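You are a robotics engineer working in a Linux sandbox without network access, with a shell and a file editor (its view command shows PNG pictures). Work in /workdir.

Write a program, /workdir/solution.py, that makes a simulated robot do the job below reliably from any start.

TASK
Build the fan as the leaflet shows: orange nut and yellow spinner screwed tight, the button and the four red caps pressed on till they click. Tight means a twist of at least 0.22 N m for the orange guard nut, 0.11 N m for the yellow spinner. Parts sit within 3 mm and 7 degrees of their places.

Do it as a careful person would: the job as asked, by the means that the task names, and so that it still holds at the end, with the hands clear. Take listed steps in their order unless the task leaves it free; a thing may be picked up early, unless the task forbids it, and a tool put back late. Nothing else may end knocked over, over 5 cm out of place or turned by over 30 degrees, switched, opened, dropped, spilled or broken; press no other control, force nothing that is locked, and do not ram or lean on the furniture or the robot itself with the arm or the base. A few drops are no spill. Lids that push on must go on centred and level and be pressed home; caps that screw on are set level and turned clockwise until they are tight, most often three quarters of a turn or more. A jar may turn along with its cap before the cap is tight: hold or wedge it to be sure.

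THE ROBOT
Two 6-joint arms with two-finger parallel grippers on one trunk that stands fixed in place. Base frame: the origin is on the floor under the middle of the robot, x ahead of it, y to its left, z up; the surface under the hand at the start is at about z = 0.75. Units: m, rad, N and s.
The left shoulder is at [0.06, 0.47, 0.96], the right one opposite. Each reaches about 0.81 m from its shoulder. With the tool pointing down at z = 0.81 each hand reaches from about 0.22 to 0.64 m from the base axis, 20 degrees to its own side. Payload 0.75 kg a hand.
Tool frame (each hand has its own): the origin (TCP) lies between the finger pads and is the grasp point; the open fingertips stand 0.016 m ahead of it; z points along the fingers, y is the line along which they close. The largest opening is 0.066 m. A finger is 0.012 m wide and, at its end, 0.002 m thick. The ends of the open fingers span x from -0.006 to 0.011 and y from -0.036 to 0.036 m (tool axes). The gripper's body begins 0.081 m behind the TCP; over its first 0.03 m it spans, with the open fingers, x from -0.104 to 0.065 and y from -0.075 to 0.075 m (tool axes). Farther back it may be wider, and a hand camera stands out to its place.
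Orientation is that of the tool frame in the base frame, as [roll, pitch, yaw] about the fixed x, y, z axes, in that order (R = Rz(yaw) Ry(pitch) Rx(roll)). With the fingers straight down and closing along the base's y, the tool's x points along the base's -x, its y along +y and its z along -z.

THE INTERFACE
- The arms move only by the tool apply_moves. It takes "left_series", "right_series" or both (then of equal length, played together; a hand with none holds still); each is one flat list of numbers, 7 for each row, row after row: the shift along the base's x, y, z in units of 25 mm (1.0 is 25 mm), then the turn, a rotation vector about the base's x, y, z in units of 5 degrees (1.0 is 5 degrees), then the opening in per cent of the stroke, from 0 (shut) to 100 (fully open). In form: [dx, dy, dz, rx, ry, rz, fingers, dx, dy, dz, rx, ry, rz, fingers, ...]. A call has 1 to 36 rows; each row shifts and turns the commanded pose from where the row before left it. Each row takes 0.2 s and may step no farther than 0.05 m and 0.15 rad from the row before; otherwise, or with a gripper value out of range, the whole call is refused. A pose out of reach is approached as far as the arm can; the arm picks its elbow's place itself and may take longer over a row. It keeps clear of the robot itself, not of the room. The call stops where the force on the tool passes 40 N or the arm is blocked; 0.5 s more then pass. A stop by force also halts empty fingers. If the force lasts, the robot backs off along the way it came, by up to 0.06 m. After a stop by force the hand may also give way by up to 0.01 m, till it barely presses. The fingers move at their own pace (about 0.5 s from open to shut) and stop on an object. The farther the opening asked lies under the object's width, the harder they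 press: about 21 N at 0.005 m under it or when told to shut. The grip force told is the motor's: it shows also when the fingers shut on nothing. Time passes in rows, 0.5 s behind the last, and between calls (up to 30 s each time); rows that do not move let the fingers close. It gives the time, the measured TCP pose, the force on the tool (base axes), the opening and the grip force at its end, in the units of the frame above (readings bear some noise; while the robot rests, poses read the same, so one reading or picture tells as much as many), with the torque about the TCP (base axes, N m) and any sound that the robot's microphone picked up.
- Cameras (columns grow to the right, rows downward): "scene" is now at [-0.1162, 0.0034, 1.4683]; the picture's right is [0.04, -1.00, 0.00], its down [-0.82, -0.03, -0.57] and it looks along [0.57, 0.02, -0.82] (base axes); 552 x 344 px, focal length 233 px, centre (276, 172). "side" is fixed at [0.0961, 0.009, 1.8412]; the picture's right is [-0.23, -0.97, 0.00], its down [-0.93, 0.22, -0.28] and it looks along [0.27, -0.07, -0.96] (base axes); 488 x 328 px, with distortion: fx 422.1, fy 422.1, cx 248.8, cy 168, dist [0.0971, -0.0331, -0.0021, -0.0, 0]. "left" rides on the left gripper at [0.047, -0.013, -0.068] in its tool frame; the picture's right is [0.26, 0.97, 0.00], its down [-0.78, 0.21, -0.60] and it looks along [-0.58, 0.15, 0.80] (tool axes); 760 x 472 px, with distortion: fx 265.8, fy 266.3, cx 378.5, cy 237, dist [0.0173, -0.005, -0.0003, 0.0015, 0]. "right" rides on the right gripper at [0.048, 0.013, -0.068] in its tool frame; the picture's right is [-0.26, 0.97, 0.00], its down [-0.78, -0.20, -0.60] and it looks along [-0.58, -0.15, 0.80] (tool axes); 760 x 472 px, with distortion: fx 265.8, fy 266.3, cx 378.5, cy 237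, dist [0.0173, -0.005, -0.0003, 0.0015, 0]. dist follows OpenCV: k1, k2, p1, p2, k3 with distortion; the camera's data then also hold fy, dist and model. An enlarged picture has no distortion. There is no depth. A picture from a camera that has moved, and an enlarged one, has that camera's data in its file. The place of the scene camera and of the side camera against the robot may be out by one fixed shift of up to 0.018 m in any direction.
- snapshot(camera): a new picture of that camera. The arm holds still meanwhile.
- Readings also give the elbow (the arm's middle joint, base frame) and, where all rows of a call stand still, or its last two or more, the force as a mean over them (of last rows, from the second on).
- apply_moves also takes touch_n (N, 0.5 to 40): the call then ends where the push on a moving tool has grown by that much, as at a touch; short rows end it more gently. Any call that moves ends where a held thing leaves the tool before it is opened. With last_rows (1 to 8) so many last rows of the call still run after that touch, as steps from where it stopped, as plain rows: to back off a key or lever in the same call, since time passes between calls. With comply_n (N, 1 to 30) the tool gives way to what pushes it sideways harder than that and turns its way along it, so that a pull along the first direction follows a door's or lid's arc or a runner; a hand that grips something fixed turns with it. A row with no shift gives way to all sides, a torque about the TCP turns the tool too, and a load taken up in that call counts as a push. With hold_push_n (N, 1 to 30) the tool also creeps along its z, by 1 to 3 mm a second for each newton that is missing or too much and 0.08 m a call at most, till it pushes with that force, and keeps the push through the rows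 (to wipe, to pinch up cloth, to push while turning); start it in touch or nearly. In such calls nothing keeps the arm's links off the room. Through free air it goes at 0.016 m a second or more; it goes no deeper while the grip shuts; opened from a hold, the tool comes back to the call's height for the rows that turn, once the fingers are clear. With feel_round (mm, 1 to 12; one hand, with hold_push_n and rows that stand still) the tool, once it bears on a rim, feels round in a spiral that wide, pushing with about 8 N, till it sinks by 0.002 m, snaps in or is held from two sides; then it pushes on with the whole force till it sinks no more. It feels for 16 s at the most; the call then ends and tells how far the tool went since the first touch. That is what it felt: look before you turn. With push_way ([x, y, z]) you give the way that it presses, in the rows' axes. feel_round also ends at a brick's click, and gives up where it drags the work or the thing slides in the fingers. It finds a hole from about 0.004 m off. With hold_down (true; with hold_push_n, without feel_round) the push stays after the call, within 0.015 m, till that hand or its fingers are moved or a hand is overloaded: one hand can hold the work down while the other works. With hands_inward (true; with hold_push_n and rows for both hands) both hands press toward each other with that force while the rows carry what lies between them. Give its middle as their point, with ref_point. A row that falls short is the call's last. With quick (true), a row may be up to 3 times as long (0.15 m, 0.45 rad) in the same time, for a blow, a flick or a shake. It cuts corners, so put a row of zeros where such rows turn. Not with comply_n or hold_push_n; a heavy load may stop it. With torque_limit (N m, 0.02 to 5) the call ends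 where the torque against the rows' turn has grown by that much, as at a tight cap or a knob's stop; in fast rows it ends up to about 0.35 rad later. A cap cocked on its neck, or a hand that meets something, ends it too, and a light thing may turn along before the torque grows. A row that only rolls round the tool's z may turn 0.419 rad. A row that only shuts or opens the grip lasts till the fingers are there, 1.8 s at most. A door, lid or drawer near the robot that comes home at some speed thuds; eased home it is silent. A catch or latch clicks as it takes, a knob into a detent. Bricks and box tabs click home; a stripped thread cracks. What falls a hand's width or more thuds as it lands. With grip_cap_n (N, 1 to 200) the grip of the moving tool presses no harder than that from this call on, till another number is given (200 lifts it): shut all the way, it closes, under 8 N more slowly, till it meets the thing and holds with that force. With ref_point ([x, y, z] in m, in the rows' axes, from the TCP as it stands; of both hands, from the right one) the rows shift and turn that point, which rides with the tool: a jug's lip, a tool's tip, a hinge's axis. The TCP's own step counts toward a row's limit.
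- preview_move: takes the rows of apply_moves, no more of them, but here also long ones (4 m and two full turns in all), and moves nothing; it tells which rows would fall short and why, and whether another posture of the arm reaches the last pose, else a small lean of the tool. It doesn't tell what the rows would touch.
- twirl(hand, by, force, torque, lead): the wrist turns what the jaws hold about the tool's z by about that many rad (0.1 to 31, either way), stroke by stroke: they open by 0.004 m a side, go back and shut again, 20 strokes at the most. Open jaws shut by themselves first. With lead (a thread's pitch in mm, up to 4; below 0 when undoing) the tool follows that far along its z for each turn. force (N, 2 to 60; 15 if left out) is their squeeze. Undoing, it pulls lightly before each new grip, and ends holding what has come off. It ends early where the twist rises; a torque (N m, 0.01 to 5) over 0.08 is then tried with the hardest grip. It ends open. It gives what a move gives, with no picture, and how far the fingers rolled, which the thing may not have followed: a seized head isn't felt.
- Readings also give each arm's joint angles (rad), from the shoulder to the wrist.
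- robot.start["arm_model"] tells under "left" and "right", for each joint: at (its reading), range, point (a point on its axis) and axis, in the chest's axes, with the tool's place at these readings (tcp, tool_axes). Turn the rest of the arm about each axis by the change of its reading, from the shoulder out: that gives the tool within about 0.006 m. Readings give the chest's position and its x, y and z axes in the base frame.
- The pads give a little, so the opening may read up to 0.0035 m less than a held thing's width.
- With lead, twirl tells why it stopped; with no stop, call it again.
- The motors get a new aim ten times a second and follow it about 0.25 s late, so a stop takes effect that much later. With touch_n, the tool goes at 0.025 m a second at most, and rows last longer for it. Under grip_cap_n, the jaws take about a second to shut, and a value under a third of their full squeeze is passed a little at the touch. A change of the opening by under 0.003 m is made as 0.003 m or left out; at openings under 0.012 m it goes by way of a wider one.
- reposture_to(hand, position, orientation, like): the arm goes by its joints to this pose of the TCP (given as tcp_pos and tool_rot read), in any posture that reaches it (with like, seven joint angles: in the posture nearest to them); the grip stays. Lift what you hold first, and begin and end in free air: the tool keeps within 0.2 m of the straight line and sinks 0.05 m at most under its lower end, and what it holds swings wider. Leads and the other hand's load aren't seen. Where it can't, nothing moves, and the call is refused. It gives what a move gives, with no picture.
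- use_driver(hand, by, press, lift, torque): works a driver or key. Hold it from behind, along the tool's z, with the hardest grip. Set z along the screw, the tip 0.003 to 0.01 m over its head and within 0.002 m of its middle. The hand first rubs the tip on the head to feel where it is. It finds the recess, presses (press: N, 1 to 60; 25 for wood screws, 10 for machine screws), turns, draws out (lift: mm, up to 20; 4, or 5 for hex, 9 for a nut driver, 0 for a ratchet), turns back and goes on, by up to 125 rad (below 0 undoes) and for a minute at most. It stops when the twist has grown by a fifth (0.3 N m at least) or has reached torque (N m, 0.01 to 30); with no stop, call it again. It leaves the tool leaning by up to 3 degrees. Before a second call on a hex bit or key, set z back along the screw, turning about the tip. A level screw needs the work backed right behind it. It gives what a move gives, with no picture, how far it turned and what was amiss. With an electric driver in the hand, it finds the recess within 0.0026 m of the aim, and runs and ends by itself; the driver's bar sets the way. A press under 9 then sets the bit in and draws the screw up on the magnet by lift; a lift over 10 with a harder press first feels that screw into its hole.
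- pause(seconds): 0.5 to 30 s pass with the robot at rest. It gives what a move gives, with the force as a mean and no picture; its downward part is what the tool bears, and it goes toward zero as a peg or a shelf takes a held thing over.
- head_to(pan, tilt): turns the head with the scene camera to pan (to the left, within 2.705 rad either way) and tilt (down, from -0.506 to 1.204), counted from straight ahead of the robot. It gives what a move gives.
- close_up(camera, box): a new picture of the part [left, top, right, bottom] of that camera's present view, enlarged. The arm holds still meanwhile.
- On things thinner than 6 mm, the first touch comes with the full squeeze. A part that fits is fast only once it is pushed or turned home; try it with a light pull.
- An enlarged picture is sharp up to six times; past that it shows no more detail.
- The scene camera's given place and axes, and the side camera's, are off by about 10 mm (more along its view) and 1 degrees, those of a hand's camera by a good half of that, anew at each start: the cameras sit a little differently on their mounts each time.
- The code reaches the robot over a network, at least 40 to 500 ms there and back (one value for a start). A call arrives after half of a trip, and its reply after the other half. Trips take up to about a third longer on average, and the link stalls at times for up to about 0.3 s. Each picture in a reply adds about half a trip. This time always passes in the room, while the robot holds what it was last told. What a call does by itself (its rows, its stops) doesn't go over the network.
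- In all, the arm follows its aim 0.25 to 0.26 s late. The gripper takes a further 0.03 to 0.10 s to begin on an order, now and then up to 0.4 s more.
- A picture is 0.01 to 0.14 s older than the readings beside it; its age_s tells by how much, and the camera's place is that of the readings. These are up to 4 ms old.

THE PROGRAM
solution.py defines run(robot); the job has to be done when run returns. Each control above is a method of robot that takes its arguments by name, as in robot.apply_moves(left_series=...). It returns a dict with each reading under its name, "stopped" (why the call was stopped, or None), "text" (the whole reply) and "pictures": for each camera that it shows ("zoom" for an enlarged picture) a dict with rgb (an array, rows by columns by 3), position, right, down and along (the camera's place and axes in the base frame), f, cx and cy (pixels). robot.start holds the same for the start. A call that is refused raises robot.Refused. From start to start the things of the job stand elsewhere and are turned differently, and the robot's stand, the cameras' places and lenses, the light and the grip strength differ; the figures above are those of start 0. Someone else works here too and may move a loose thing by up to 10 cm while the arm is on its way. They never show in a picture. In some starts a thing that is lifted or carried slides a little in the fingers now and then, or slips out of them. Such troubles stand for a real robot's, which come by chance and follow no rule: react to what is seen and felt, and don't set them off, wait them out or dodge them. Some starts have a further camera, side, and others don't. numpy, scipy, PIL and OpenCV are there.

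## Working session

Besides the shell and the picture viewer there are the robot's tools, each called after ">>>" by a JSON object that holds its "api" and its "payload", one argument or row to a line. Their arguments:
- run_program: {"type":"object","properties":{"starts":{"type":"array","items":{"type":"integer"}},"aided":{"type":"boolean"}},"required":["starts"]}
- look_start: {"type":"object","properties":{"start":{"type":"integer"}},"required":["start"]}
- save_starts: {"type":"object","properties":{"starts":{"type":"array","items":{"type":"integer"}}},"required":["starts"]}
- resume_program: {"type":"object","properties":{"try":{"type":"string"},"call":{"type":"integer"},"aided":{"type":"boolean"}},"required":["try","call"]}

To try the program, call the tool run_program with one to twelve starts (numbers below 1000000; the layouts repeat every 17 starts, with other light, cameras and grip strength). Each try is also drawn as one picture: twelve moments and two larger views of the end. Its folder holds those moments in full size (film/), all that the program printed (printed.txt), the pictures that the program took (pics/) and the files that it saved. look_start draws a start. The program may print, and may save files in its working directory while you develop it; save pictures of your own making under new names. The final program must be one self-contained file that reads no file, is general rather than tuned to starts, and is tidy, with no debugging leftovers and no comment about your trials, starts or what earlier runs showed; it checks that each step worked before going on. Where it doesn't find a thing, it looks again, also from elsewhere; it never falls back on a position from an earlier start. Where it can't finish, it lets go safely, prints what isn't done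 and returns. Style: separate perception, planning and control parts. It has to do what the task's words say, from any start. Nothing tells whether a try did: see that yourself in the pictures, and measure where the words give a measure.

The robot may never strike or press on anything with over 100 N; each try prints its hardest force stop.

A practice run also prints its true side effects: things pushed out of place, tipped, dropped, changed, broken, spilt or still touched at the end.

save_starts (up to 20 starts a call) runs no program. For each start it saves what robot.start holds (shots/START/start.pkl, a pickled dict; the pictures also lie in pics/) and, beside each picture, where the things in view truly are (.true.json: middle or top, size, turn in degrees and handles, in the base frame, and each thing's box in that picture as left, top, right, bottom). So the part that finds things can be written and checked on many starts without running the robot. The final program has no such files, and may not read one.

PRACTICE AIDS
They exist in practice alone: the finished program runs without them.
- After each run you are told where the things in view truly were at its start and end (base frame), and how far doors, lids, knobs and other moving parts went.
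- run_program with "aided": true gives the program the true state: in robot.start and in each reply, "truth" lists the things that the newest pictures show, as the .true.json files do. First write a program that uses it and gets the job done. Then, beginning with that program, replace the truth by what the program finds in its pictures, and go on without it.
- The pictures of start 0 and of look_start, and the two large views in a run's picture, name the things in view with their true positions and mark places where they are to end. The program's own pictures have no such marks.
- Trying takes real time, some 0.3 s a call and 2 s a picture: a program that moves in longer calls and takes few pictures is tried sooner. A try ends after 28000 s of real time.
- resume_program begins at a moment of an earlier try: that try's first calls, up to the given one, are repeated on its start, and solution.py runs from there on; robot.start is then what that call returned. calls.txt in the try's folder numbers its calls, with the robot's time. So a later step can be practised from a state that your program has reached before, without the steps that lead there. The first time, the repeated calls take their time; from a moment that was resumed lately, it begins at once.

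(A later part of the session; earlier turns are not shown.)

```bash
cd /workdir; ls dev; cat dev/c1.py; cat dev/s1.py; cat dev/h0.py
```

```text
c1.py
c2.py
cal16.py
ctl0.py
e1.py
e10.py
e2.py
e3.py
e4.py
e5.py
e6.py
e7.py
e8.py
e9.py
foot2.py
fr.py
fr2.py
fr3.py
fr4.py
fr5.py
fr6.py
fr7.py
fr8.py
geo.py
geo1.py
geo2.py
geo3.py
geo4.py
geo5.py
geo6.py
h0.py
h0x.py
kin1.py
kin_old.py
lay.py
lib0.py
mk0.py
mont.py
off.py
p1.py
p10.py
p11.py
p12.py
p13.py
p14.py
p15.py
p16.py
p17.py
p2.py
p3.py
p4.py
p5.py
p6.py
p7.py
p8.py
p9.py
plan1.py
plot.py
s1.py
t1.py
t2.py
v1.py
v2.py
v3.py
exec(open('/workdir/dev/off.py').read())
NAMES={FOOT:'fan foot with motor',REAR:'rear guard',FRONT:'front guard',PROPELLER:'blue propeller'}
class P:
    def __init__(s,kind,place): s.kind,s.place=kind,place
def readpose(r,h): return pose(r[h+'_tcp_pos'],Rotation.from_euler('xyz',r[h+'_tool_rot']).as_matrix())
def collect(k,verbose=False):
    st,log=pickle.load(open(f'runs/048_start{k}/log.pkl','rb'))
    p=[r['pictures']['scene'] for n,kw,r in log if kw.get('camera')=='scene'][0]
    v=View(p); L={'scene':Lens(v.told)}
    for h in ('left','right'): L[h]=Lens(inverse(readpose(st,h))@View(st['pictures'][h]).told,Chain(st,h))
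    L['scene'].gains=MAT_COLOUR/np.median(mat_colours(L['scene'].shot([v]),WORK_PLACE,(.08,.25)),0); s=L['scene'].shot([View(p,L['scene'].gains)]); B=find_board(s)
    parts=[]; S=[]
    for kind in (FOOT,PROPELLER,REAR,FRONT):
        f=[W for sc,W in search(s,kind,B[:3,3],BOARD_HALF+[.05,.1]) if all(length(W[:2,3]-q.place[:2,3])>.1 for q in parts)]
        parts.append(P(kind,f[0]))
    pics=[]; last=st
    for n,kw,r in log:
        if n in('snapshot','close_up'):
            if kw['camera']!='scene': pics.append((kw['camera'],n,list(r['pictures'].values())[0],last[kw['camera']+'_opening']))
        else: last=r
    for h in ('left','right'):
        mine=[x for x in pics if x[0]==h][1:]; lens=L[h]; mine=mine[4:]+mine[:4]
        lens.gains=MAT_COLOUR/np.median(mat_colours(lens.shot([View(mine[0][2])],.066),B[:3,3],BOARD_HALF-.04),0)
        for i,(_,n,p,o) in enumerate(mine):
            v=View(p,lens.gains); s=lens.shot([v],o); out=f'{h} {i}'
            g=inverse(lens.mount); f=fit_shape([v],finger_mesh(o),g,spread(8*MM,1*DEG),(),12*MM if i==0 else 3*MM); out+=' fing %.2f/%d'%(f.share,f.count)
            if f.share>.3: S.append(Sighting(lens,v,f)); S[-1].tag=(h,i)
            if n=='snapshot':
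                for part in parts:
                    c=apply(inverse(s.camera),part.place[:3,3])
                    if c[2]<.05 or not v.inside(v.project(c),20) or length(c)>.5: continue
                    first=not any(x.part and x.lens is lens for x in S)
                    if i<2:
                        fo=search(s,part.kind,np.r_[part.place[:2,3],BOARD_TOP],(.08,.08),heading(part.place[:3,0])+np.arange(-2,3)*.08)
                        if not fo: continue
                        g=fo[0][1]; out+=' (%.2f)'%fo[0][0]
                    else: g=part.place
                    f=measure(s,part.kind,g,[q for q in parts if q is not part],20*MM,5*DEG,5*DEG,10*MM if i<4 else 5*MM)
                    out+=f' | {part.kind.name} {f.share:.2f}/{f.count}'
                    if f.share>.4 and f.count>50: S.append(Sighting(lens,v,f.moved(inverse(s.camera)),part)); S[-1].tag=(h,i)
            calibrate(list(L.values()),S)
            if verbose: print(out,np.round(lens.errors[:3]*1e3,1),np.round(lens.errors[3:]/DEG,1))
    return L,parts,S
if __name__=='__main__':
    for k in map(int,sys.argv[1:]):
        t=time.time(); L,parts,S=collect(k,len(sys.argv)==2); T=truth(k+17); T.update(truth(k)); print(k,'%.0fs'%(time.time()-t))
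        for q in parts:
            t=T[NAMES[q.kind]][0]; c=shaft(t)[0] if q.kind is FOOT else t['centre']; print('   ',q.kind.name,np.round((q.place[:3,3]-[*c[:2],.757])*1e3,1),np.round(q.place[:2,2]/DEG,1),end='')
        print()
        for h in ('left','right'): print('   ',h,np.round(L[h].errors[:3]*1e3,1),np.round(L[h].errors[3:]/DEG,2))
        for s in S: s.view.rgb=None
        pickle.dump((L,[(list(NAMES).index(q.kind),q.place) for q in parts],[(s.lens,s.view,s.fit,parts.index(s.part) if s.part else None,s.tag) for s in S]),open(f'tmp/cal{k}.pkl','wb'))


import pickle
class DLink(Link):
    def __init__(s,robot): super().__init__(robot); s.log=[]
    def call(s,name,**k):
        r=super().call(name,**k); s.log.append((name,k,r)); return r
    def save(s): pickle.dump((s.robot.start,s.log),open('log.pkl','wb'))
def pull(ch,T):
    while ch.spare(T)<.015: T=shifted(T,-.01*level(heading(T[:3,3]-ch.shoulder)))
    return T
def run(robot):
    link=DLink(robot)
    try:
        arms=[Arm(link,h) for h in ('left','right')]
        for a,s in zip(arms,(1,-1)):
            a.learn_aim(); a.fingers=.066
            a.follow(a.arc(a.angles,pose([.27,s*.33,1.05],facing(-s*.2)),1))
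        T={}
        for a,s in zip(arms,(1,-1)):
            r=link.call('snapshot',camera=a.side); tr=r['truth']
            for t in (tr['things'] if isinstance(tr,dict) else tr): T[t['name']]=np.array(t['centre'])
        link.call('snapshot',camera='scene')
        for a,s,n in zip(arms,(1,-1),('rear guard','front guard')):
            def look(P):
                P=pull(a.chain,P)
                if not a.chain.reaches(P): print('skip',a.side,a.chain.solve(P).round(2)); return
                a.follow(a.arc(a.angles,P,1)); link.call('snapshot',camera=a.side)
            y0=T['fan parts board'][1]
            look(pose([.27,y0+s*.3,1.0],facing(0)))
            look(pose([.27,y0+s*.08,1.0],facing(0)))
            a.set_fingers(.03); link.call('close_up',camera=a.side,box=[250,160,510,322]); a.set_fingers(.066); link.call('close_up',camera=a.side,box=[200,130,560,354])
            for name,views in (('fan foot with motor',((0,0,.12,.99),(1.3,0,.12,.99),(-1.3,0,.12,.99),(0,.5,.14,.98))),
                               (n,((0,.4,.18,.92),(1.3,0,.1,.92),(2.5,0,.1,.92),(0,-.35,.03,.96),(-1.3,0,.1,.92),(-2.5,0,.1,.92)))):
                c=T[name]; y=heading(c-a.chain.shoulder)
                for d,t,b,z in views: look(pose([*(c-b*level(y+d))[:2],z],facing(y+d,t)))
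            a.follow(a.arc(a.angles,pose([.27,s*.33,1.05],facing(-s*.2)),1))
    finally: link.save()
import pickle,re
np.set_printoptions(precision=1, suppress=True, linewidth=200)
CAL={'left':(np.array([0.69,0.06,-0.11,-1.6,0.33,-1.18])*DEG,np.r_[np.array([-7.7,6.4,0.85])*MM,np.array([0.35,-0.44,0.2])*DEG]),
     'right':(np.array([0.11,0.42,-0.59,-0.44,0.93,0.70])*DEG,np.r_[np.array([0.5,-1.2,1.4])*MM,np.array([-0.06,-0.07,0.05])*DEG])}
GAINS=@GAINS@
class DLink(Link):
    def __init__(s,robot): super().__init__(robot); s.log=[]
    def call(s,name,**k):
        r=super().call(name,**k); s.log.append((name,k,r)); return r
    def save(s): pickle.dump((s.robot.start,s.log),open('log.pkl','wb'))
def extra(r):
    return ' / '.join(l for l in r['text'].split('\n') if not re.match(r'(time_s|left_|right_|chest|head|(left|right) joints)',l))
def rep(tag,a,r=None):
    T=a.tool; print(tag,len(a.link.log),T[:3,3]*1000,'o%.0f g%.0f'%(a.opening*1000,a.reading('finger_force')),a.reading('ft_force'),a.reading('torque'),extra(r) if r else '')
def setup(robot):
    link=DLink(robot); arms=[]; print(list(robot.start)[:60] if 'arm_model' not in robot.start else 'model there')
    if 'left_tcp_pos' not in robot.start: link.call('pause',seconds=.5)
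    link.readings={**link.readings,**@ST@}
    for h in ('left','right'):
        a=Arm(link,h); a.offsets=CAL[h][0]; a.M0=NOM[h]; a.mount=nudged(a.M0,CAL[h][1]); arms.append(a)
    return link,*arms
NOM={k:np.array(v) for k,v in @NOM@.items()}
def box_for(P,size):
    u=378.5+265.8*P[0]/P[2]; w=237+265.8*P[1]/P[2]; h=min(max(265.8*size/P[2]/2,40),235); W=h*760/472
    u=np.clip(u,W,760-W); w=np.clip(w,h,472-h)
    return [int(u-W),int(w-h),int(u+W),int(w+h)]
def shoot(a,P=None,size=None):
    if P is None: return View(a.link.call('snapshot',camera=a.side)['pictures'][a.side],np.array(GAINS[a.side]))
    return View(a.link.call('close_up',camera=a.side,box=box_for(apply(inverse(a.tool@a.mount),P),size))['pictures']['zoom'],np.array(GAINS[a.side]))
def locate(a,views,kind,W,shift=3*MM,tilt=.02,turn=.05,others=(),reach=4*MM,tag=''):
    C=a.tool@a.mount; g=inverse(C)@W
    oth=[(finger_mesh(a.opening),inverse(a.mount))]+[(k.mesh,inverse(C)@w) for k,w in others]
    f=fit_shape(views,kind.mesh,g,spread(shift,tilt,turn if kind.period else 1e-4,g[:3,2]),oth,reach); W2=C@f.place; H=inverse(a.tool)@W2
    print('  ',tag,kind.name,'%.2f/%d'%(f.share,f.count),W2[:3,3]*1000,'ax',W2[:2,2]/DEG,'yaw %.1f'%(heading(W2[:3,0])/DEG),'hand',H[:3,3]*1000,H[:2,2]/DEG)
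    return W2
def tips(P,R): return pose(np.array(P)-R@np.array([3.6,0,16])*MM,R)
def go(a,T,speed=1): a.follow(a.arc(a.angles,T,speed))
def up(T,h): return shifted(T,UP*h)
def descend(a,T,h,step=4*MM,point=np.zeros(3)):
    for k in np.arange(h-step,-1e-6,-step) if h>0 else []:
        G=up(T,k); a.nudge(np.r_[apply(G,point)-apply(a.tool,point),0,0,0])
def pick(a,kind,W,R,z,width,size=.06):
    G=tips(W[:3,3]+UP*z,R); a.fingers=min(.066,width+.03)
    go(a,up(G,.07)); a.move(up(G,.04)); W=locate(a,[shoot(a,W[:3,3]+UP*kind.height/2,size)],kind,W)
    G=tips(W[:3,3]+UP*z,R); a.move(up(G,.008)); a.settle(G,upright=1*MM); rep('at',a); a.set_fingers(0); rep('shut',a); H=inverse(a.tool)@W
    a.move(up(G,.05)); W=locate(a,[shoot(a,(a.tool@H)[:3,3]+UP*kind.height/2,size)],kind,a.tool@H,tilt=.1); return inverse(a.tool)@W
def put(a,kind,H,W,width):
    G=W@inverse(H); go(a,up(G,.06)); a.move(up(G,.008)); a.settle(G,upright=1*MM,sideways=2*MM,turn=.02); rep('put',a); a.set_fingers(min(.066,width+.02)); a.move(up(G,.06))

def held(a,views,kind,H,slack=1.0,others=()):
    g=inverse(a.mount)@H; Rm=a.mount[:3,:3].T; C=a.tool@a.mount
    sd=np.r_[np.array([2,.4,2])*MM*slack,np.array([1,4,2 if kind.period else .01])*DEG*slack]
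    if kind in (REAR,): sd=np.r_[np.array([5,2,8])*MM,np.array([6,6,3])*DEG]
    B=np.kron(np.eye(2),Rm); cov=B@np.diag(sd**2)@B.T
    f=fit_shape(views,kind.mesh,g,cov,[(finger_mesh(a.opening),inverse(a.mount))]+[(k.mesh,inverse(C)@w) for k,w in others],(3 if kind is not REAR else 10)*MM*slack); H=a.mount@f.place
    print('   held',kind.name,'%.2f/%d'%(f.share,f.count),H[:3,3]*1000,H[:2,2]/DEG); return H
def seat(S,H,yaw,period=0):
    G=S@inverse(H); d=wrap(yaw-heading(np.cross(G[:3,1],UP)))
    if period: d=round(d/period)*period
    return S@pose(rotation=rot_z(d))@inverse(H)
def pick(a,kind,W,R,z,width,size=.06,gap=.016):
    G=tips(W[:3,3]+UP*z,R); a.fingers=min(.066,width+gap)
    go(a,up(G,.07)); a.move(up(G,.04)); W=locate(a,[shoot(a,W[:3,3]+UP*kind.height/2,size)],kind,W,tilt=.003)
    G=tips(W[:3,3]+UP*z,R); a.move(up(G,.02)); a.settle(up(G,.016),turn=.015,upright=3*MM); descend(a,G,.016); rep('at',a); a.set_fingers(0); rep('shut',a); H=inverse(a.tool)@W; H[1,3]=0
    a.move(up(G,.05)); return held(a,[shoot(a,(a.tool@H)[:3,3]+UP*kind.height/2,size)],kind,H)
def put(a,kind,H,W,width,yaw):
    G=seat(W,H,yaw); go(a,up(G,.06)); a.move(up(G,.008)); descend(a,G,.008); rep('put',a); a.set_fingers(min(.066,width+.02)); a.move(up(G,.06))
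def miss(a,pt,S): return (apply(a.tool,pt)-S[:3,3])*1000

def side(link,box=(130,110,330,260)): link.call('close_up',camera='side',box=list(box))
def yaw_from(a,P): return heading(np.array(P)-a.chain.shoulder)
def along(T,d): return T@pose([0,0,d])
def land(a,pt,P,tol=.5*MM,tries=6,lift=.02):
    v=np.r_[UP*lift,0,0,0]; gain=1
    for k in range(tries):
        e=P-apply(a.tool,pt)
        if k and length(e[:2])<tol and abs(e[2])<3*MM: break
        c=np.r_[e*gain,0,0,0]; a.send([v/2,v/2+c,0*v,-v*.4,-v*.35,-v*.25]); gain=.7
    print('landed',k,(apply(a.tool,pt)-P)*1000)
def sink(a,pt,P,depth,step=3*MM,lag=8*MM):
    z=apply(a.tool,pt)[2]; out=[]
    while True:
        e=P-apply(a.tool,pt); a.send([np.r_[e[:2]*.5,-step,0,0,0]]); z-=step; now=apply(a.tool,pt); out.append(((now-P)*1000).round(1).tolist())
        if now[2]-z>lag or now[2]<P[2]-depth: break
    print('sink',out)
def tru(link,cam,*names):
    r=link.call('close_up',camera=cam,box=[130,110,330,260] if cam=='side' else [180,110,580,360]); tr=r['truth']; tr=tr['things'] if isinstance(tr,dict) else tr
    return ' | '.join(f"{t['name']} {np.round(np.array(t['centre'])*1000,1)} {t.get('yaw')}" for t in tr if any(n in t['name'] for n in names))
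def roll(a,pt,by,lead=0,row=.14,**k):
    T=a.tool; P=apply(T,pt); n=int(np.ceil(abs(by)/row)); path=[]; q=a.angles
    for i in range(1,n+1):
        t=by*i/n; Rr=rot_z(-t)@T[:3,:3]; q2=a.chain.solve(pose(P-UP*lead*t/2/np.pi-Rr@pt,Rr)); q2[5]=q[5]+wrap(q2[5]-q[5]); q=q2; path.append(q)
    return a.follow(path,**k)
def spin(a,by,row=.4,**k):
    n=int(np.ceil(abs(by)/row)); return a.send([np.r_[0,0,0,a.axis*by/n]]*n,**k)
def tz(a): return float(np.dot(a.reading('torque'),a.tool[:3,2]))
def pick(a,kind,W,R,z,width,size=.06,gap=.02,x=3.6,others=()):
    gr=lambda W:pose(W[:3,3]+UP*z-R@np.array([x,0,16])*MM,R)
    a.learn_aim(); G=gr(W); a.fingers=min(.066,width+gap)
    go(a,along(G,-.16)); a.move(along(G,-.035)); W=locate(a,[shoot(a,W[:3,3]+UP*kind.height/2,size)],kind,W,tilt=.003,shift=5*MM,reach=6*MM,others=others)
    G=gr(W); a.creep(G,way=R[:,2]); print('at',difference(a.tool,G)[:3]*1e3); a.set_fingers(0,grip_cap_n=200); H=inverse(a.tool)@W; H[1,3]=0
    a.move(along(G,-.05)); return held(a,[shoot(a,(a.tool@H)[:3,3]+UP*kind.height/2,size)],kind,H)
def insert(a,pt,G,S,hover,depth):
    """G: tool pose with the part's underside at the tip S"""
    for k in range(4):
        a.creep(up(G,hover),pt); e=miss(a,pt,S); print('hover',e)
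        if length(e[:2])<.6: break
        a.move(up(G,hover+.02)); a.move(up(G,hover+.011))
    left=a.creep(up(G,-depth-.004),pt,steered=hover); print('in',miss(a,pt,S),a.reading('ft_force')); return left
def put(a,H,W,width,yaw):
    G=seat(W,H,yaw); go(a,up(G,.05)); a.move(up(G,.012)); a.creep(up(G,-.001),H[:3,3]); a.set_fingers(min(.066,width+.02)); a.move(along(G,-.06))
```

```bash
cd /workdir; for f in p13 p15 p16 p17; do echo "## $f"; cat dev/$f.py; done; cat dev/mk0.py; cat tmp/a.txt tmp/b.txt | cut -c1-420
```

```text
## p13
def run(robot):
    link,L,R=setup(robot); R.fingers=0
    try:
        R.set_fingers(.066); R.move(up(R.tool,.07)); R.learn_aim(); go(R,pose([.3,-.3,1.0],facing(.6)))
        F=pose([.404,-.034,.757],rot_z(168*DEG)); B=F@pose([0,0,.095]); N=F@pose([0,0,.098]); t=20*DEG
        W=pose([.37,.165,.757]); H=pick(L,PROPELLER,W,facing(yaw_from(L,W[:3,3]),t),.019,.032,.16); L.move(up(L.tool,.15)); pt=H[:3,3]
        y=yaw_from(L,F[:3,3]); S=F@pose([0,0,.156]); G=seat(S,H,y); go(L,up(G,.045),.7); L.creep(up(G,.02),pt)
        v=[shoot(L),shoot(L,S[:3,3],.12)]; H=held(L,v,PROPELLER,H,.5); pt=H[:3,3]; P=L.tool@H
        B=locate(L,v,REAR,B,others=[(PROPELLER,P),(NUT,N),(FOOT,F)],tilt=.005,shift=5*MM); S=B@pose([0,0,.061]); G=seat(S,H,y)
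        N=locate(L,v,NUT,B@pose([0,0,.0031]),others=[(PROPELLER,P)],tilt=.005)
        insert(L,pt,G,S,.005,.039); shoot(L,S[:3,3],.12); print(tru(link,'left','prop','foot','rear'))
    finally: link.save()
## p15
def run(robot):
    link,L,R=setup(robot); R.fingers=0
    try:
        R.send([np.r_[0,0,8*MM,0,0,0]]); R.set_fingers(.045); R.move(up(R.tool,.005)); R.learn_aim()
        N=pose([.404,-.0338,.906]); G=None; top=.8722+.028
        for stroke in range(10):
            if G is None or length(difference(G,R.tool)[:2])>2*MM or abs(G[2,3]-R.tool[2,3])>2.5*MM:
                N=locate(R,[shoot(R,N[:3,3],.08)],SPINNER,N,tilt=.003)
                G=pose([*N[:2,3],top+.0065+.016],rot_between(R.tool[:3,2],-UP)@R.tool[:3,:3]); R.move(up(G,.03)); R.move(up(G,.012)); R.creep(G); R.relax()
            R.set_fingers(0,grip_cap_n=5); print('grip',R.tool[:3,3]*1e3,R.tool[:2,2]/DEG); out=[]
            for k in range(4):
                R.roll(1.3); out.append(round(tz(R),2))
                if out[-1]<-.2: break
            print('roll',len(link.log),R.tool[:3,3]*1e3,R.tool[:2,2]/DEG,out,tru(link,'right','spinner','foot','prop'))
            if out[-1]<-.2: return
            R.set_fingers(.045); R.roll(-5.2)
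    finally: link.save()
## p16
def run(robot):
    link,L,R=setup(robot); R.fingers=0
    try:
        R.set_fingers(.045); R.move(shifted(R.tool,[-.01,-.01,.05])); R.learn_aim(); go(R,pose([.35,-.3,1.0],facing(.5)))
        F=pose([.401,-.048,.756],rot_z(158*DEG)); B=F@pose([0,0,.095]); P=F@pose([0,0,.117],rot_z(1*DEG)); Sp=F@pose([0,0,.145]); t=12*DEG
        W=pose([.539,-.327,.757],rot_z(-7.3*DEG)); y=yaw_from(R,F[:3,3]); y0=yaw_from(R,W[:3,3]); d=wrap(158*DEG+7.3*DEG-(y-y0),np.pi/2); print('d',d/DEG)
        H=pick(R,FRONT,W,facing(y0-d/2,t),.046,.04,.3); R.move(shifted(R.tool,[-.04,0,.17])); pt=H[:3,3]
        S=B@pose([0,0,.0548]); G=seat(S,H,y,np.pi/2); go(R,up(G,.045),.7); R.creep(up(G,.018),pt)
        v=[shoot(R)]; H=held(R,v,FRONT,H,1); pt=H[:3,3]; Fr=R.tool@H
        B=locate(R,v,REAR,B,others=[(PROPELLER,P),(FRONT,Fr),(FOOT,F)],tilt=.005,shift=5*MM); S=B@pose([0,0,.0548]); G=seat(S,H,y,np.pi/2)
        insert(R,pt,G,S,.005,.0128); print(difference(R.tool,G)[3:]/DEG); shoot(R); print(R.angles,tru(link,'right','guard','foot')); shoot(L,S[:3,3],.22)
    finally: link.save()
## p17
def run(robot):
    link,L,R=setup(robot); R.fingers=0
    try:
        R.set_fingers(.06); R.move(shifted(R.tool,[-.01,-.01,.04])); R.learn_aim(); go(R,pose([.3,-.3,1.0],facing(.5)))
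        F=pose([.4014,-.0485,.7555],rot_z(158*DEG)); B=F@pose([0,0,.095]); Fr=B@pose([0,0,.0421]); cloud=np.vstack([apply(Fr,FRONT.cloud),apply(F,FOOT.cloud)])
        for k,(W,t) in enumerate(((pose([.376,-.272,.757]),20),(pose([.306,-.22,.757]),12),(pose([.327,-.331,.757]),0),(pose([.387,-.426,.75]),0))):
            pin=(2,3,0,1)[k]; t*=DEG
            H=pick(R,CAP,W,facing(yaw_from(R,W[:3,3]),t),.007,.016,.05); R.move(up(R.tool,.17)); pt=H[:3,3]
            S=B@on_pin_circle(PIN_ANGLES[pin])@pose([0,0,.0548]); y0=yaw_from(R,S[:3,3])
            opts=[(room(R.chain,up(seat(S,H,y0+d),-.009),.022,cloud)-.002*abs(d),y0+d) for d in np.arange(-2,2,.1) if R.chain.reaches(up(seat(S,H,y0+d),.025))]
            r,y=max(opts); print('room',r*1e3,(y-y0)/DEG); G=seat(S,H,y); go(R,up(G,.075),.7); R.move(up(G,.025)); R.creep(up(G,.012),pt)
            v=[shoot(R),shoot(R,S[:3,3],.06)]; H=held(R,v[1:],CAP,H,.5); pt=H[:3,3]; C=R.tool@H
            Fr2=locate(R,v,FRONT,Fr,others=[(CAP,C),(REAR,B)],tilt=.005); B2=locate(R,v,REAR,B,others=[(FRONT,Fr2),(CAP,C)],tilt=.005)
            S=B2@on_pin_circle(PIN_ANGLES[pin])@pose([0,0,.0548]); S2=Fr2@on_pin_circle(PIN_ANGLES[pin])@pose([0,0,.0127]); print('pin',S[:3,3]*1e3,S2[:3,3]*1e3); G=seat(S,H,y)
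            insert(R,pt,G,S,.005,.0088)
            for j in range(12):
                r=R.send([np.r_[0,0,-5*MM,0,0,0]]); print('  push',miss(R,pt,S),R.reading('ft_force'),extra(r)[-40:] if 'heard' in r['text'] else '')
                if 'heard' in r['text']: break
            R.send([np.r_[0,0,10*MM,0,0,0]]*((j+4)//2)); held(R,[shoot(R,S[:3,3],.06)],CAP,H); R.set_fingers(.024); R.move(up(G,.08)); print(tru(link,'right','foot'))
    finally: link.save()
exec(open('/workdir/dev/cal16.py').read())
st0=pickle.load(open('runs/008_start16/log.pkl','rb'))[0]
G={k:v.round(3).tolist() for k,v in mat_gains(st0,[.445,.01]).items()}
N={h:(inverse(readpose(st0,h))@View(st0['pictures'][h]).told).tolist() for h in ('left','right')}
def plain(x):
    if isinstance(x,dict): return {k:plain(v) for k,v in x.items()}
    return np.asarray(x).tolist()
ST={k:plain(st0[k]) for k in ('arm_model','chest position','chest axes')}
s=open('dev/h0.py').read().replace('@GAINS@',repr(G)).replace('@NOM@',repr(N)).replace('@ST@',repr(ST))
open('dev/h0x.py','w').write(s); print(G)
0 129s S(372,-65 d184 a36 L620 R511) butto:r t-8 c0.2 spinn:r t0 c0.3->(465,-210) cap:r t-90 c19.7->(525,-241)L foot:r t28 c1.5->(372,-65) rear :l t8 c0.1 nut:r t8 c0.0 prope:l t22 c0.7 spinn:r t0 c0.1 front:r t0 c0.7 cap:r t-8 c0.1 cap:r t-15 c0.7 cap:r t-15 c0.7 cap:r t58 c5.9->(505,-250) cap:r t0 c0.0
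8 37s S(458,-96 d166 a18 L692 R546) butto:r t22 c0.6 spinn:r t0 c0.3->(485,-270) nut:r t22 c1.6->(625,-210) foot:l t38 c3.2->(458,-96) rear :l t28 c1.9 nut:r t15 c0.2 prope:l t38 c2.8 spinn:r t8 c0.1 front:r t8 c1.0 cap:r t0 c0.0 cap:r t-15 c1.2 cap:r t-22 c2.9 cap:r t-28 c1.5
9 49s S(358,-100 d141 a0 L644 R475) butto:r t-8 c0.1 spinn:r t0 c0.2->(445,-260) foot:r t15 c0.4->(358,-100) rear :l t-15 c0.6 nut:r t15 c0.2 prope:l t28 c1.2 spinn:r t0 c0.0 front:r t0 c0.7 cap:r t-8 c0.1 cap:r t-8 c0.1 cap:r t8 c0.5 cap:r t-8 c0.2
10 53s S(408,-41 d198 a36 L618 R552) butto:l t-8 c0.1 cap:r t0 c0.3->(455,-230) spinn:r t0 c0.8->(395,-230) nut:r t33 c4.2->(475,-150) foot:l t22 c0.6->(408,-41) rear :l t8 c0.1 nut:r t-22 c0.9 prope:l t22 c0.7 spinn:r t-8 c0.2 front:r t15 c0.8 cap:r t0 c0.0 cap:r t15 c1.9 cap:r t-22 c3.0 cap:r t-15 c1.3
```

View /workdir/start0/pics/000_scene.png

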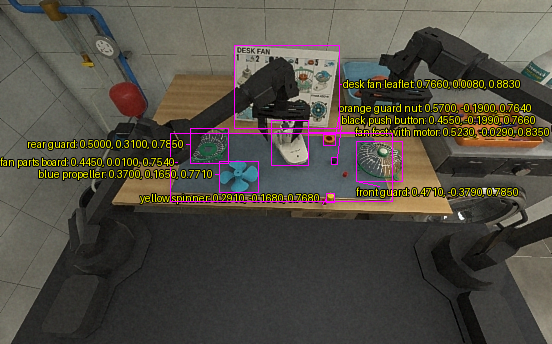

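```bash
cd /workdir; for f in p3 p4 p5 p6 p9 p11 p12 p14; do echo "## $f"; cat dev/$f.py | cut -c1-330; done
```

```text
## p3
def run(robot):
    link,L,R=setup(robot)
    try:
        F=pose([.4854,.0093,.756],rot_z(np.pi)); oth=lambda F:[(BUTTON,F@pose([.1,0,.022]))]
        R.fingers=0; H=inverse(R.tool)@F; T0=R.tool
        for k in range(7):
            r=R.send([np.r_[0,0,.0075,0,0,0]]*2+[np.zeros(6)]*3); rep('lift',R,r)
            if r['stopped'] or R.tool[2,3]>T0[2,3]+.01: break
        F=locate(R,[shoot(R)],FOOT,R.tool@H,others=oth(F),tilt=.1,reach=10*MM); side(link)
    finally: link.save()
## p4
def run(robot):
    link,L,R=setup(robot)
    try:
        F=pose([.410,-.030,.756],rot_z(-176*DEG)); oth=lambda F:[(BUTTON,F@pose([.1,0,.022]))]
        R.set_fingers(.05); R.move(along(R.tool,-.08)); go(R,pose([.3,-.25,.98],facing(1.0,.4)))
        W=pose([.5,.31,.757]); grasp=lambda W:W@tips([0,.0855,.031],facing(0))
        L.fingers=.03; G=grasp(W); go(L,up(G,.08)); L.move(up(G,.04)); W=locate(L,[shoot(L)],REAR,W,tilt=.005,reach=6*MM); G=grasp(W)
        L.move(up(G,.02)); L.settle(up(G,.016),turn=.015,upright=3*MM); descend(L,G,.016); rep('at',L); L.set_fingers(0); rep('shut',L); H=inverse(L.tool)@W
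        L.move(up(G,.05)); H=held(L,[shoot(L)],REAR,H); rep('lifted',L)
        L.move(up(G,.2))
        S=F@pose([0,0,.095]); G=seat(S,H,0,np.pi/2); go(L,up(G,.085),.7); L.settle(up(G,.075),point=H[:3,3],turn=.01); 
        for h in (.075,.03):
            v=[shoot(L),shoot(L,S[:3,3]+UP*h*.7,.1)]; H=held(L,v,REAR,H); B=L.tool@H
            F=locate(L,v,FOOT,F,others=[(REAR,B)]+oth(F),tilt=.005); S=F@pose([0,0,.095]); G=seat(S,H,0,np.pi/2); pt=H[:3,3]
            print('miss',miss(L,pt,S)); 
            v=[shoot(R),shoot(R,S[:3,3]+UP*h*.7,.1)]; B2=locate(R,v,REAR,B,tilt=.02,others=[(FOOT,F)]); F2=locate(R,v,FOOT,F,others=[(REAR,B2)]+oth(F),tilt=.005); print('R miss',(B2[:3,3]-apply(F2,[0,0,.095]))*1000)
            if h>.05: L.move(up(G,.04)); L.settle(up(G,.03),point=pt,turn=.01)
        L.settle(up(G,.026),point=pt,turn=.01,upright=3*MM)
        for k in (22,18,14,11,8,5,2,0,-3):
            L.nudge(np.r_[S[:3,3]+UP*k*MM-apply(L.tool,pt),0,0,0]); print('miss',miss(L,pt,S),L.reading('ft_force'))
        v=[shoot(L),shoot(L,S[:3,3],.1)]; H=held(L,v,REAR,H); print('miss',miss(L,H[:3,3],S))
        L.set_fingers(.025); L.move(up(L.tool,.04))
        v=[shoot(R),shoot(R,S[:3,3],.1)]; B2=locate(R,v,REAR,S,tilt=.02,others=[(FOOT,F)]); F2=locate(R,v,FOOT,F,others=[(REAR,B2)]+oth(F),tilt=.005); print('R miss',difference(B2,F2@pose([0,0,.095]))*[1e3,1e3,1e3,57,57,57])
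        shoot(L); shoot(L,S[:3,3],.06)
    finally: link.save()
## p5
def run(robot):
    link,L,R=setup(robot)
    try:
        F=pose([.411,-.031,.757],rot_z(-175.7*DEG)); B=F@pose([0,0,.095]); oth=[(BUTTON,F@pose([.1,0,.022])),(REAR,B)]
        L.move(up(L.tool,.03)); go(L,pose([.3,.2,.98],facing(-1.0,.4)))
        W=pose([.605,-.137,.7565],rot_y(15*DEG)); grasp=lambda W,yaw,tilt,x=3.6,z=4:(lambda Rr:pose(apply(W,[0,0,z*MM])-Rr@np.array([x,0,16])*MM,Rr))(rot_between(UP,W[:3,2])@facing(yaw,tilt))
        R.fingers=.066; G=grasp(W,.3,35*DEG,z=6); go(R,up(along(G,-.05),.12)); R.move(along(G,-.05)); W=locate(R,[shoot(R,W[:3,3],.1)],NUT,W,tilt=.2,reach=6*MM); G=grasp(W,.3,35*DEG,z=6)
        R.move(along(G,-.015)); R.settle(G,turn=.015,upright=1*MM,sideways=1*MM); rep('at',R); R.set_fingers(0); rep('shut',R); H=inverse(R.tool)@W
        R.move(up(G,.05)); H=held(R,[shoot(R,(R.tool@H)[:3,3],.1)],NUT,H,2); R.move(shifted(G,[-.05,0,.14]))
        W=pose([.40,-.22,.757]); W=pose([.43,-.375,.757]); W=pose([.39,-.36,.757]); put(R,NUT,H,W,.048,.3)
        G=grasp(W,.3,0,0); go(R,up(G,.04));  W=locate(R,[shoot(R,W[:3,3],.1)],NUT,W,tilt=.003,reach=6*MM); G=grasp(W,.3,0,0)
        R.move(up(G,.02)); R.settle(up(G,.016),turn=.005,upright=3*MM); descend(R,G,.016); rep('at',R); R.set_fingers(0); rep('shut',R); H=inverse(R.tool)@W
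        R.move(up(G,.05)); H=held(R,[shoot(R,(R.tool@H)[:3,3],.1)],NUT,H); R.move(up(G,.19))
        S=F@pose([0,0,.1125]); G=seat(S,H,.9); pt=H[:3,3]; go(R,up(G,.065),.7); R.settle(up(G,.055),point=pt,turn=.01); R.move(up(G,.024)); R.settle(up(G,.016),point=pt,turn=.01,upright=3*MM)
        v=[shoot(R),shoot(R,S[:3,3],.08)]; H=held(R,v[1:],NUT,H,.5); N=R.tool@H
        B=locate(R,v,REAR,B,others=[(NUT,N),(FOOT,F)],tilt=.005); F2=locate(R,v,FOOT,F,others=[(NUT,N),(REAR,B)],tilt=.005); S=B@pose([0,0,.0175]); pt=H[:3,3]
        for k in (13,10,7,4,2,0,-2,-4,-6,-8,-10):
            R.nudge(np.r_[S[:3,3]+UP*k*MM-apply(R.tool,pt),0,0,0]); print(k,'miss',miss(R,pt,S),R.reading('ft_force'))
            if miss(R,pt,S)[2]>k+5: break
        r=R.send([np.zeros(6)]*8,hold_push_n=4); rep('push',R,r); print('miss',miss(R,pt,S))
        held(R,[shoot(R,S[:3,3],.08)],NUT,H); shoot(L,S[:3,3],.06)
    finally: link.save()
## p6
def run(robot):
    link,L,R=setup(robot)
    try:
        F=pose([.411,-.031,.757],rot_z(-175.7*DEG)); B=pose([.4103,-.0314,.8501],rot_z(-175.5*DEG)); S=B@pose([0,0,.0175]); H=pose(np.array([2.2,0,18.0])*MM); pt=H[:3,3]; R.fingers=0
        r=R.send([np.zeros(6)]*2,hold_push_n=6,feel_round=8); rep('feel',R,r); print('miss',miss(R,pt,S))
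        shoot(R,S[:3,3],.08); shoot(L,S[:3,3],.06)
        for k in range(2):
            r=link.call('twirl',hand='right',by=10,force=25,torque=.3,lead=2); rep('twirl',R,r); print('miss',miss(R,pt,S))
            shoot(R,S[:3,3],.08); shoot(L,S[:3,3],.06)
    finally: link.save()
## p9
def run(robot):
    link,L,R=setup(robot)
    try:
        F=pose([.411,-.031,.757],rot_z(-175.7*DEG)); B=pose([.4103,-.0314,.8501],rot_z(-175.5*DEG)); S=B@pose([0,0,.0175]); H=pose(np.array([1.8,-.1,18.2])*MM,DOWN); pt=H[:3,3]; R.fingers=0
        land(R,pt,S[:3,3]+UP*.012)
        v=[shoot(R),shoot(R,S[:3,3],.08)]; H=held(R,v[1:],NUT,H,.5); N=R.tool@H
        B=locate(R,v,REAR,B,others=[(NUT,N),(FOOT,F)],tilt=.005); S=B@pose([0,0,.0175]); pt=H[:3,3]
        land(R,pt,S[:3,3]+UP*.008,.4*MM)
        sink(R,pt,S[:3,3],.02); rep('sunk',R)
        H=held(R,[shoot(R,S[:3,3],.08)],NUT,H); shoot(L,S[:3,3],.08)
    finally: link.save()
## p11
def run(robot):
    link,L,R=setup(robot); a=R
    def rd(): return pose(a.reading("tcp_pos"), Rotation.from_euler("xyz", a.reading("tool_rot")).as_matrix())
    def probe(tag,n):
        z0=rd()[:3,2]; p0=rd()[:3,3]; s=-1 if a.angles[5]>0 else 1
        try: a.send([np.r_[0,0,0,n*s*np.pi/8]]*8); fast='fast ok'
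        except robot.Refused: a.send([np.r_[0,0,0,n*s*np.pi/22]]*22); fast='fast refused'
        z1=rd()[:3,2]; print(tag,fast,'aim z - n',(z0-z1)[:2]/2/DEG,'shift',(rd()[:3,3]-p0)*1e3)
        a.send([np.r_[0,0,0,-n*s*np.pi/22]]*22)
    try:
        print('start',rd()[:3,3],rd()[:2,2]/DEG); probe('start DOWN',-UP)
        for r in (.35,.5,.56):
            G=pose(np.array([.06,-.47,.92])+level(.5)*r,facing(.5+1.5))
            t=link.readings['time_s']; x=link.call('reposture_to',hand='right',position=G[:3,3].tolist(),orientation=Rotation.from_matrix(G[:3,:3]).as_euler('xyz').tolist())
            print(r,'reposture',x['time_s']-t,extra(x),difference(rd(),G)*[1e3,1e3,1e3,57,57,57]); probe('after reposture',-UP)
            p=rd(); x=a.send([np.r_[0,0,10*MM,0,0,0]]*6+[np.r_[0,0,-10*MM,0,0,0]]*6,touch_n=.5); print(extra(x),difference(rd(),p)*[1e3,1e3,1e3,57,57,57]); p=rd()
            a.send([np.zeros(6)]*10); print('rest',difference(rd(),p)*[1e3,1e3,1e3,57,57,57]); print('z now',rd()[:2,2]/DEG); probe('after stop',rd()[:3,2])
    finally: link.save()
## p12
def run(robot):
    link,L,R=setup(robot); R.fingers=0
    try:
        q0=R.angles[5]
        for s in (-1,-1,-1,-1,1,1,1,1,1):
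            out=[]
            for j in range(6):
                r=R.roll(.03*s); out.append((round(tz(R),2),round((R.angles[5]-q0)*1e3),*(['heard'] if 'heard' in r['text'] else [])))
            print(out,tru(link,'right','spinner'))
    finally: link.save()
## p14
def run(robot):
    link,L,R=setup(robot); L.fingers=0
    try:
        L.set_fingers(.05); L.move(up(L.tool,.06)); L.learn_aim(); go(L,pose([.3,.25,1.0],facing(-.8,.3)))
        F=pose([.404,-.034,.757],rot_z(167*DEG)); B=F@pose([0,0,.095]); N=F@pose([0,0,.098]); P=F@pose([0,0,.117],rot_z(0))
        W=pose([.35,-.153,.757]); H=pick(R,SPINNER,W,facing(85*DEG,35*DEG),.008,.027,.06,gap=.014); W=pose([.43,-.22,.757]); put(R,H,W,.027,85*DEG); R.move(up(R.tool,.1))
        H=pick(R,SPINNER,W,facing(2.8),.006,.027,.06,x=.5); R.move(up(R.tool,.14)); pt=H[:3,3]
        y=yaw_from(R,F[:3,3]); S=F@pose([0,0,.156]); G=seat(S,H,y+2.5); go(R,up(G,.028),.7); R.creep(up(G,.012),pt)
        v=[shoot(R),shoot(R,S[:3,3],.08)]; H=held(R,v[1:],SPINNER,H,.5); pt=H[:3,3]; Sp=R.tool@H
        P=locate(R,v,PROPELLER,P,others=[(SPINNER,Sp)],tilt=.005,turn=.2)
        B=locate(R,v,REAR,B,others=[(PROPELLER,P),(SPINNER,Sp),(NUT,N),(FOOT,F)],tilt=.005,shift=5*MM); S=pose(apply(P,[0,0,.039])); G=seat(S,H,y+2.5)
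        insert(R,pt,G,S,.005,.011); shoot(R,S[:3,3],.08); print(R.angles,tru(link,'right','prop','foot','spinner'))
    finally: link.save()
```

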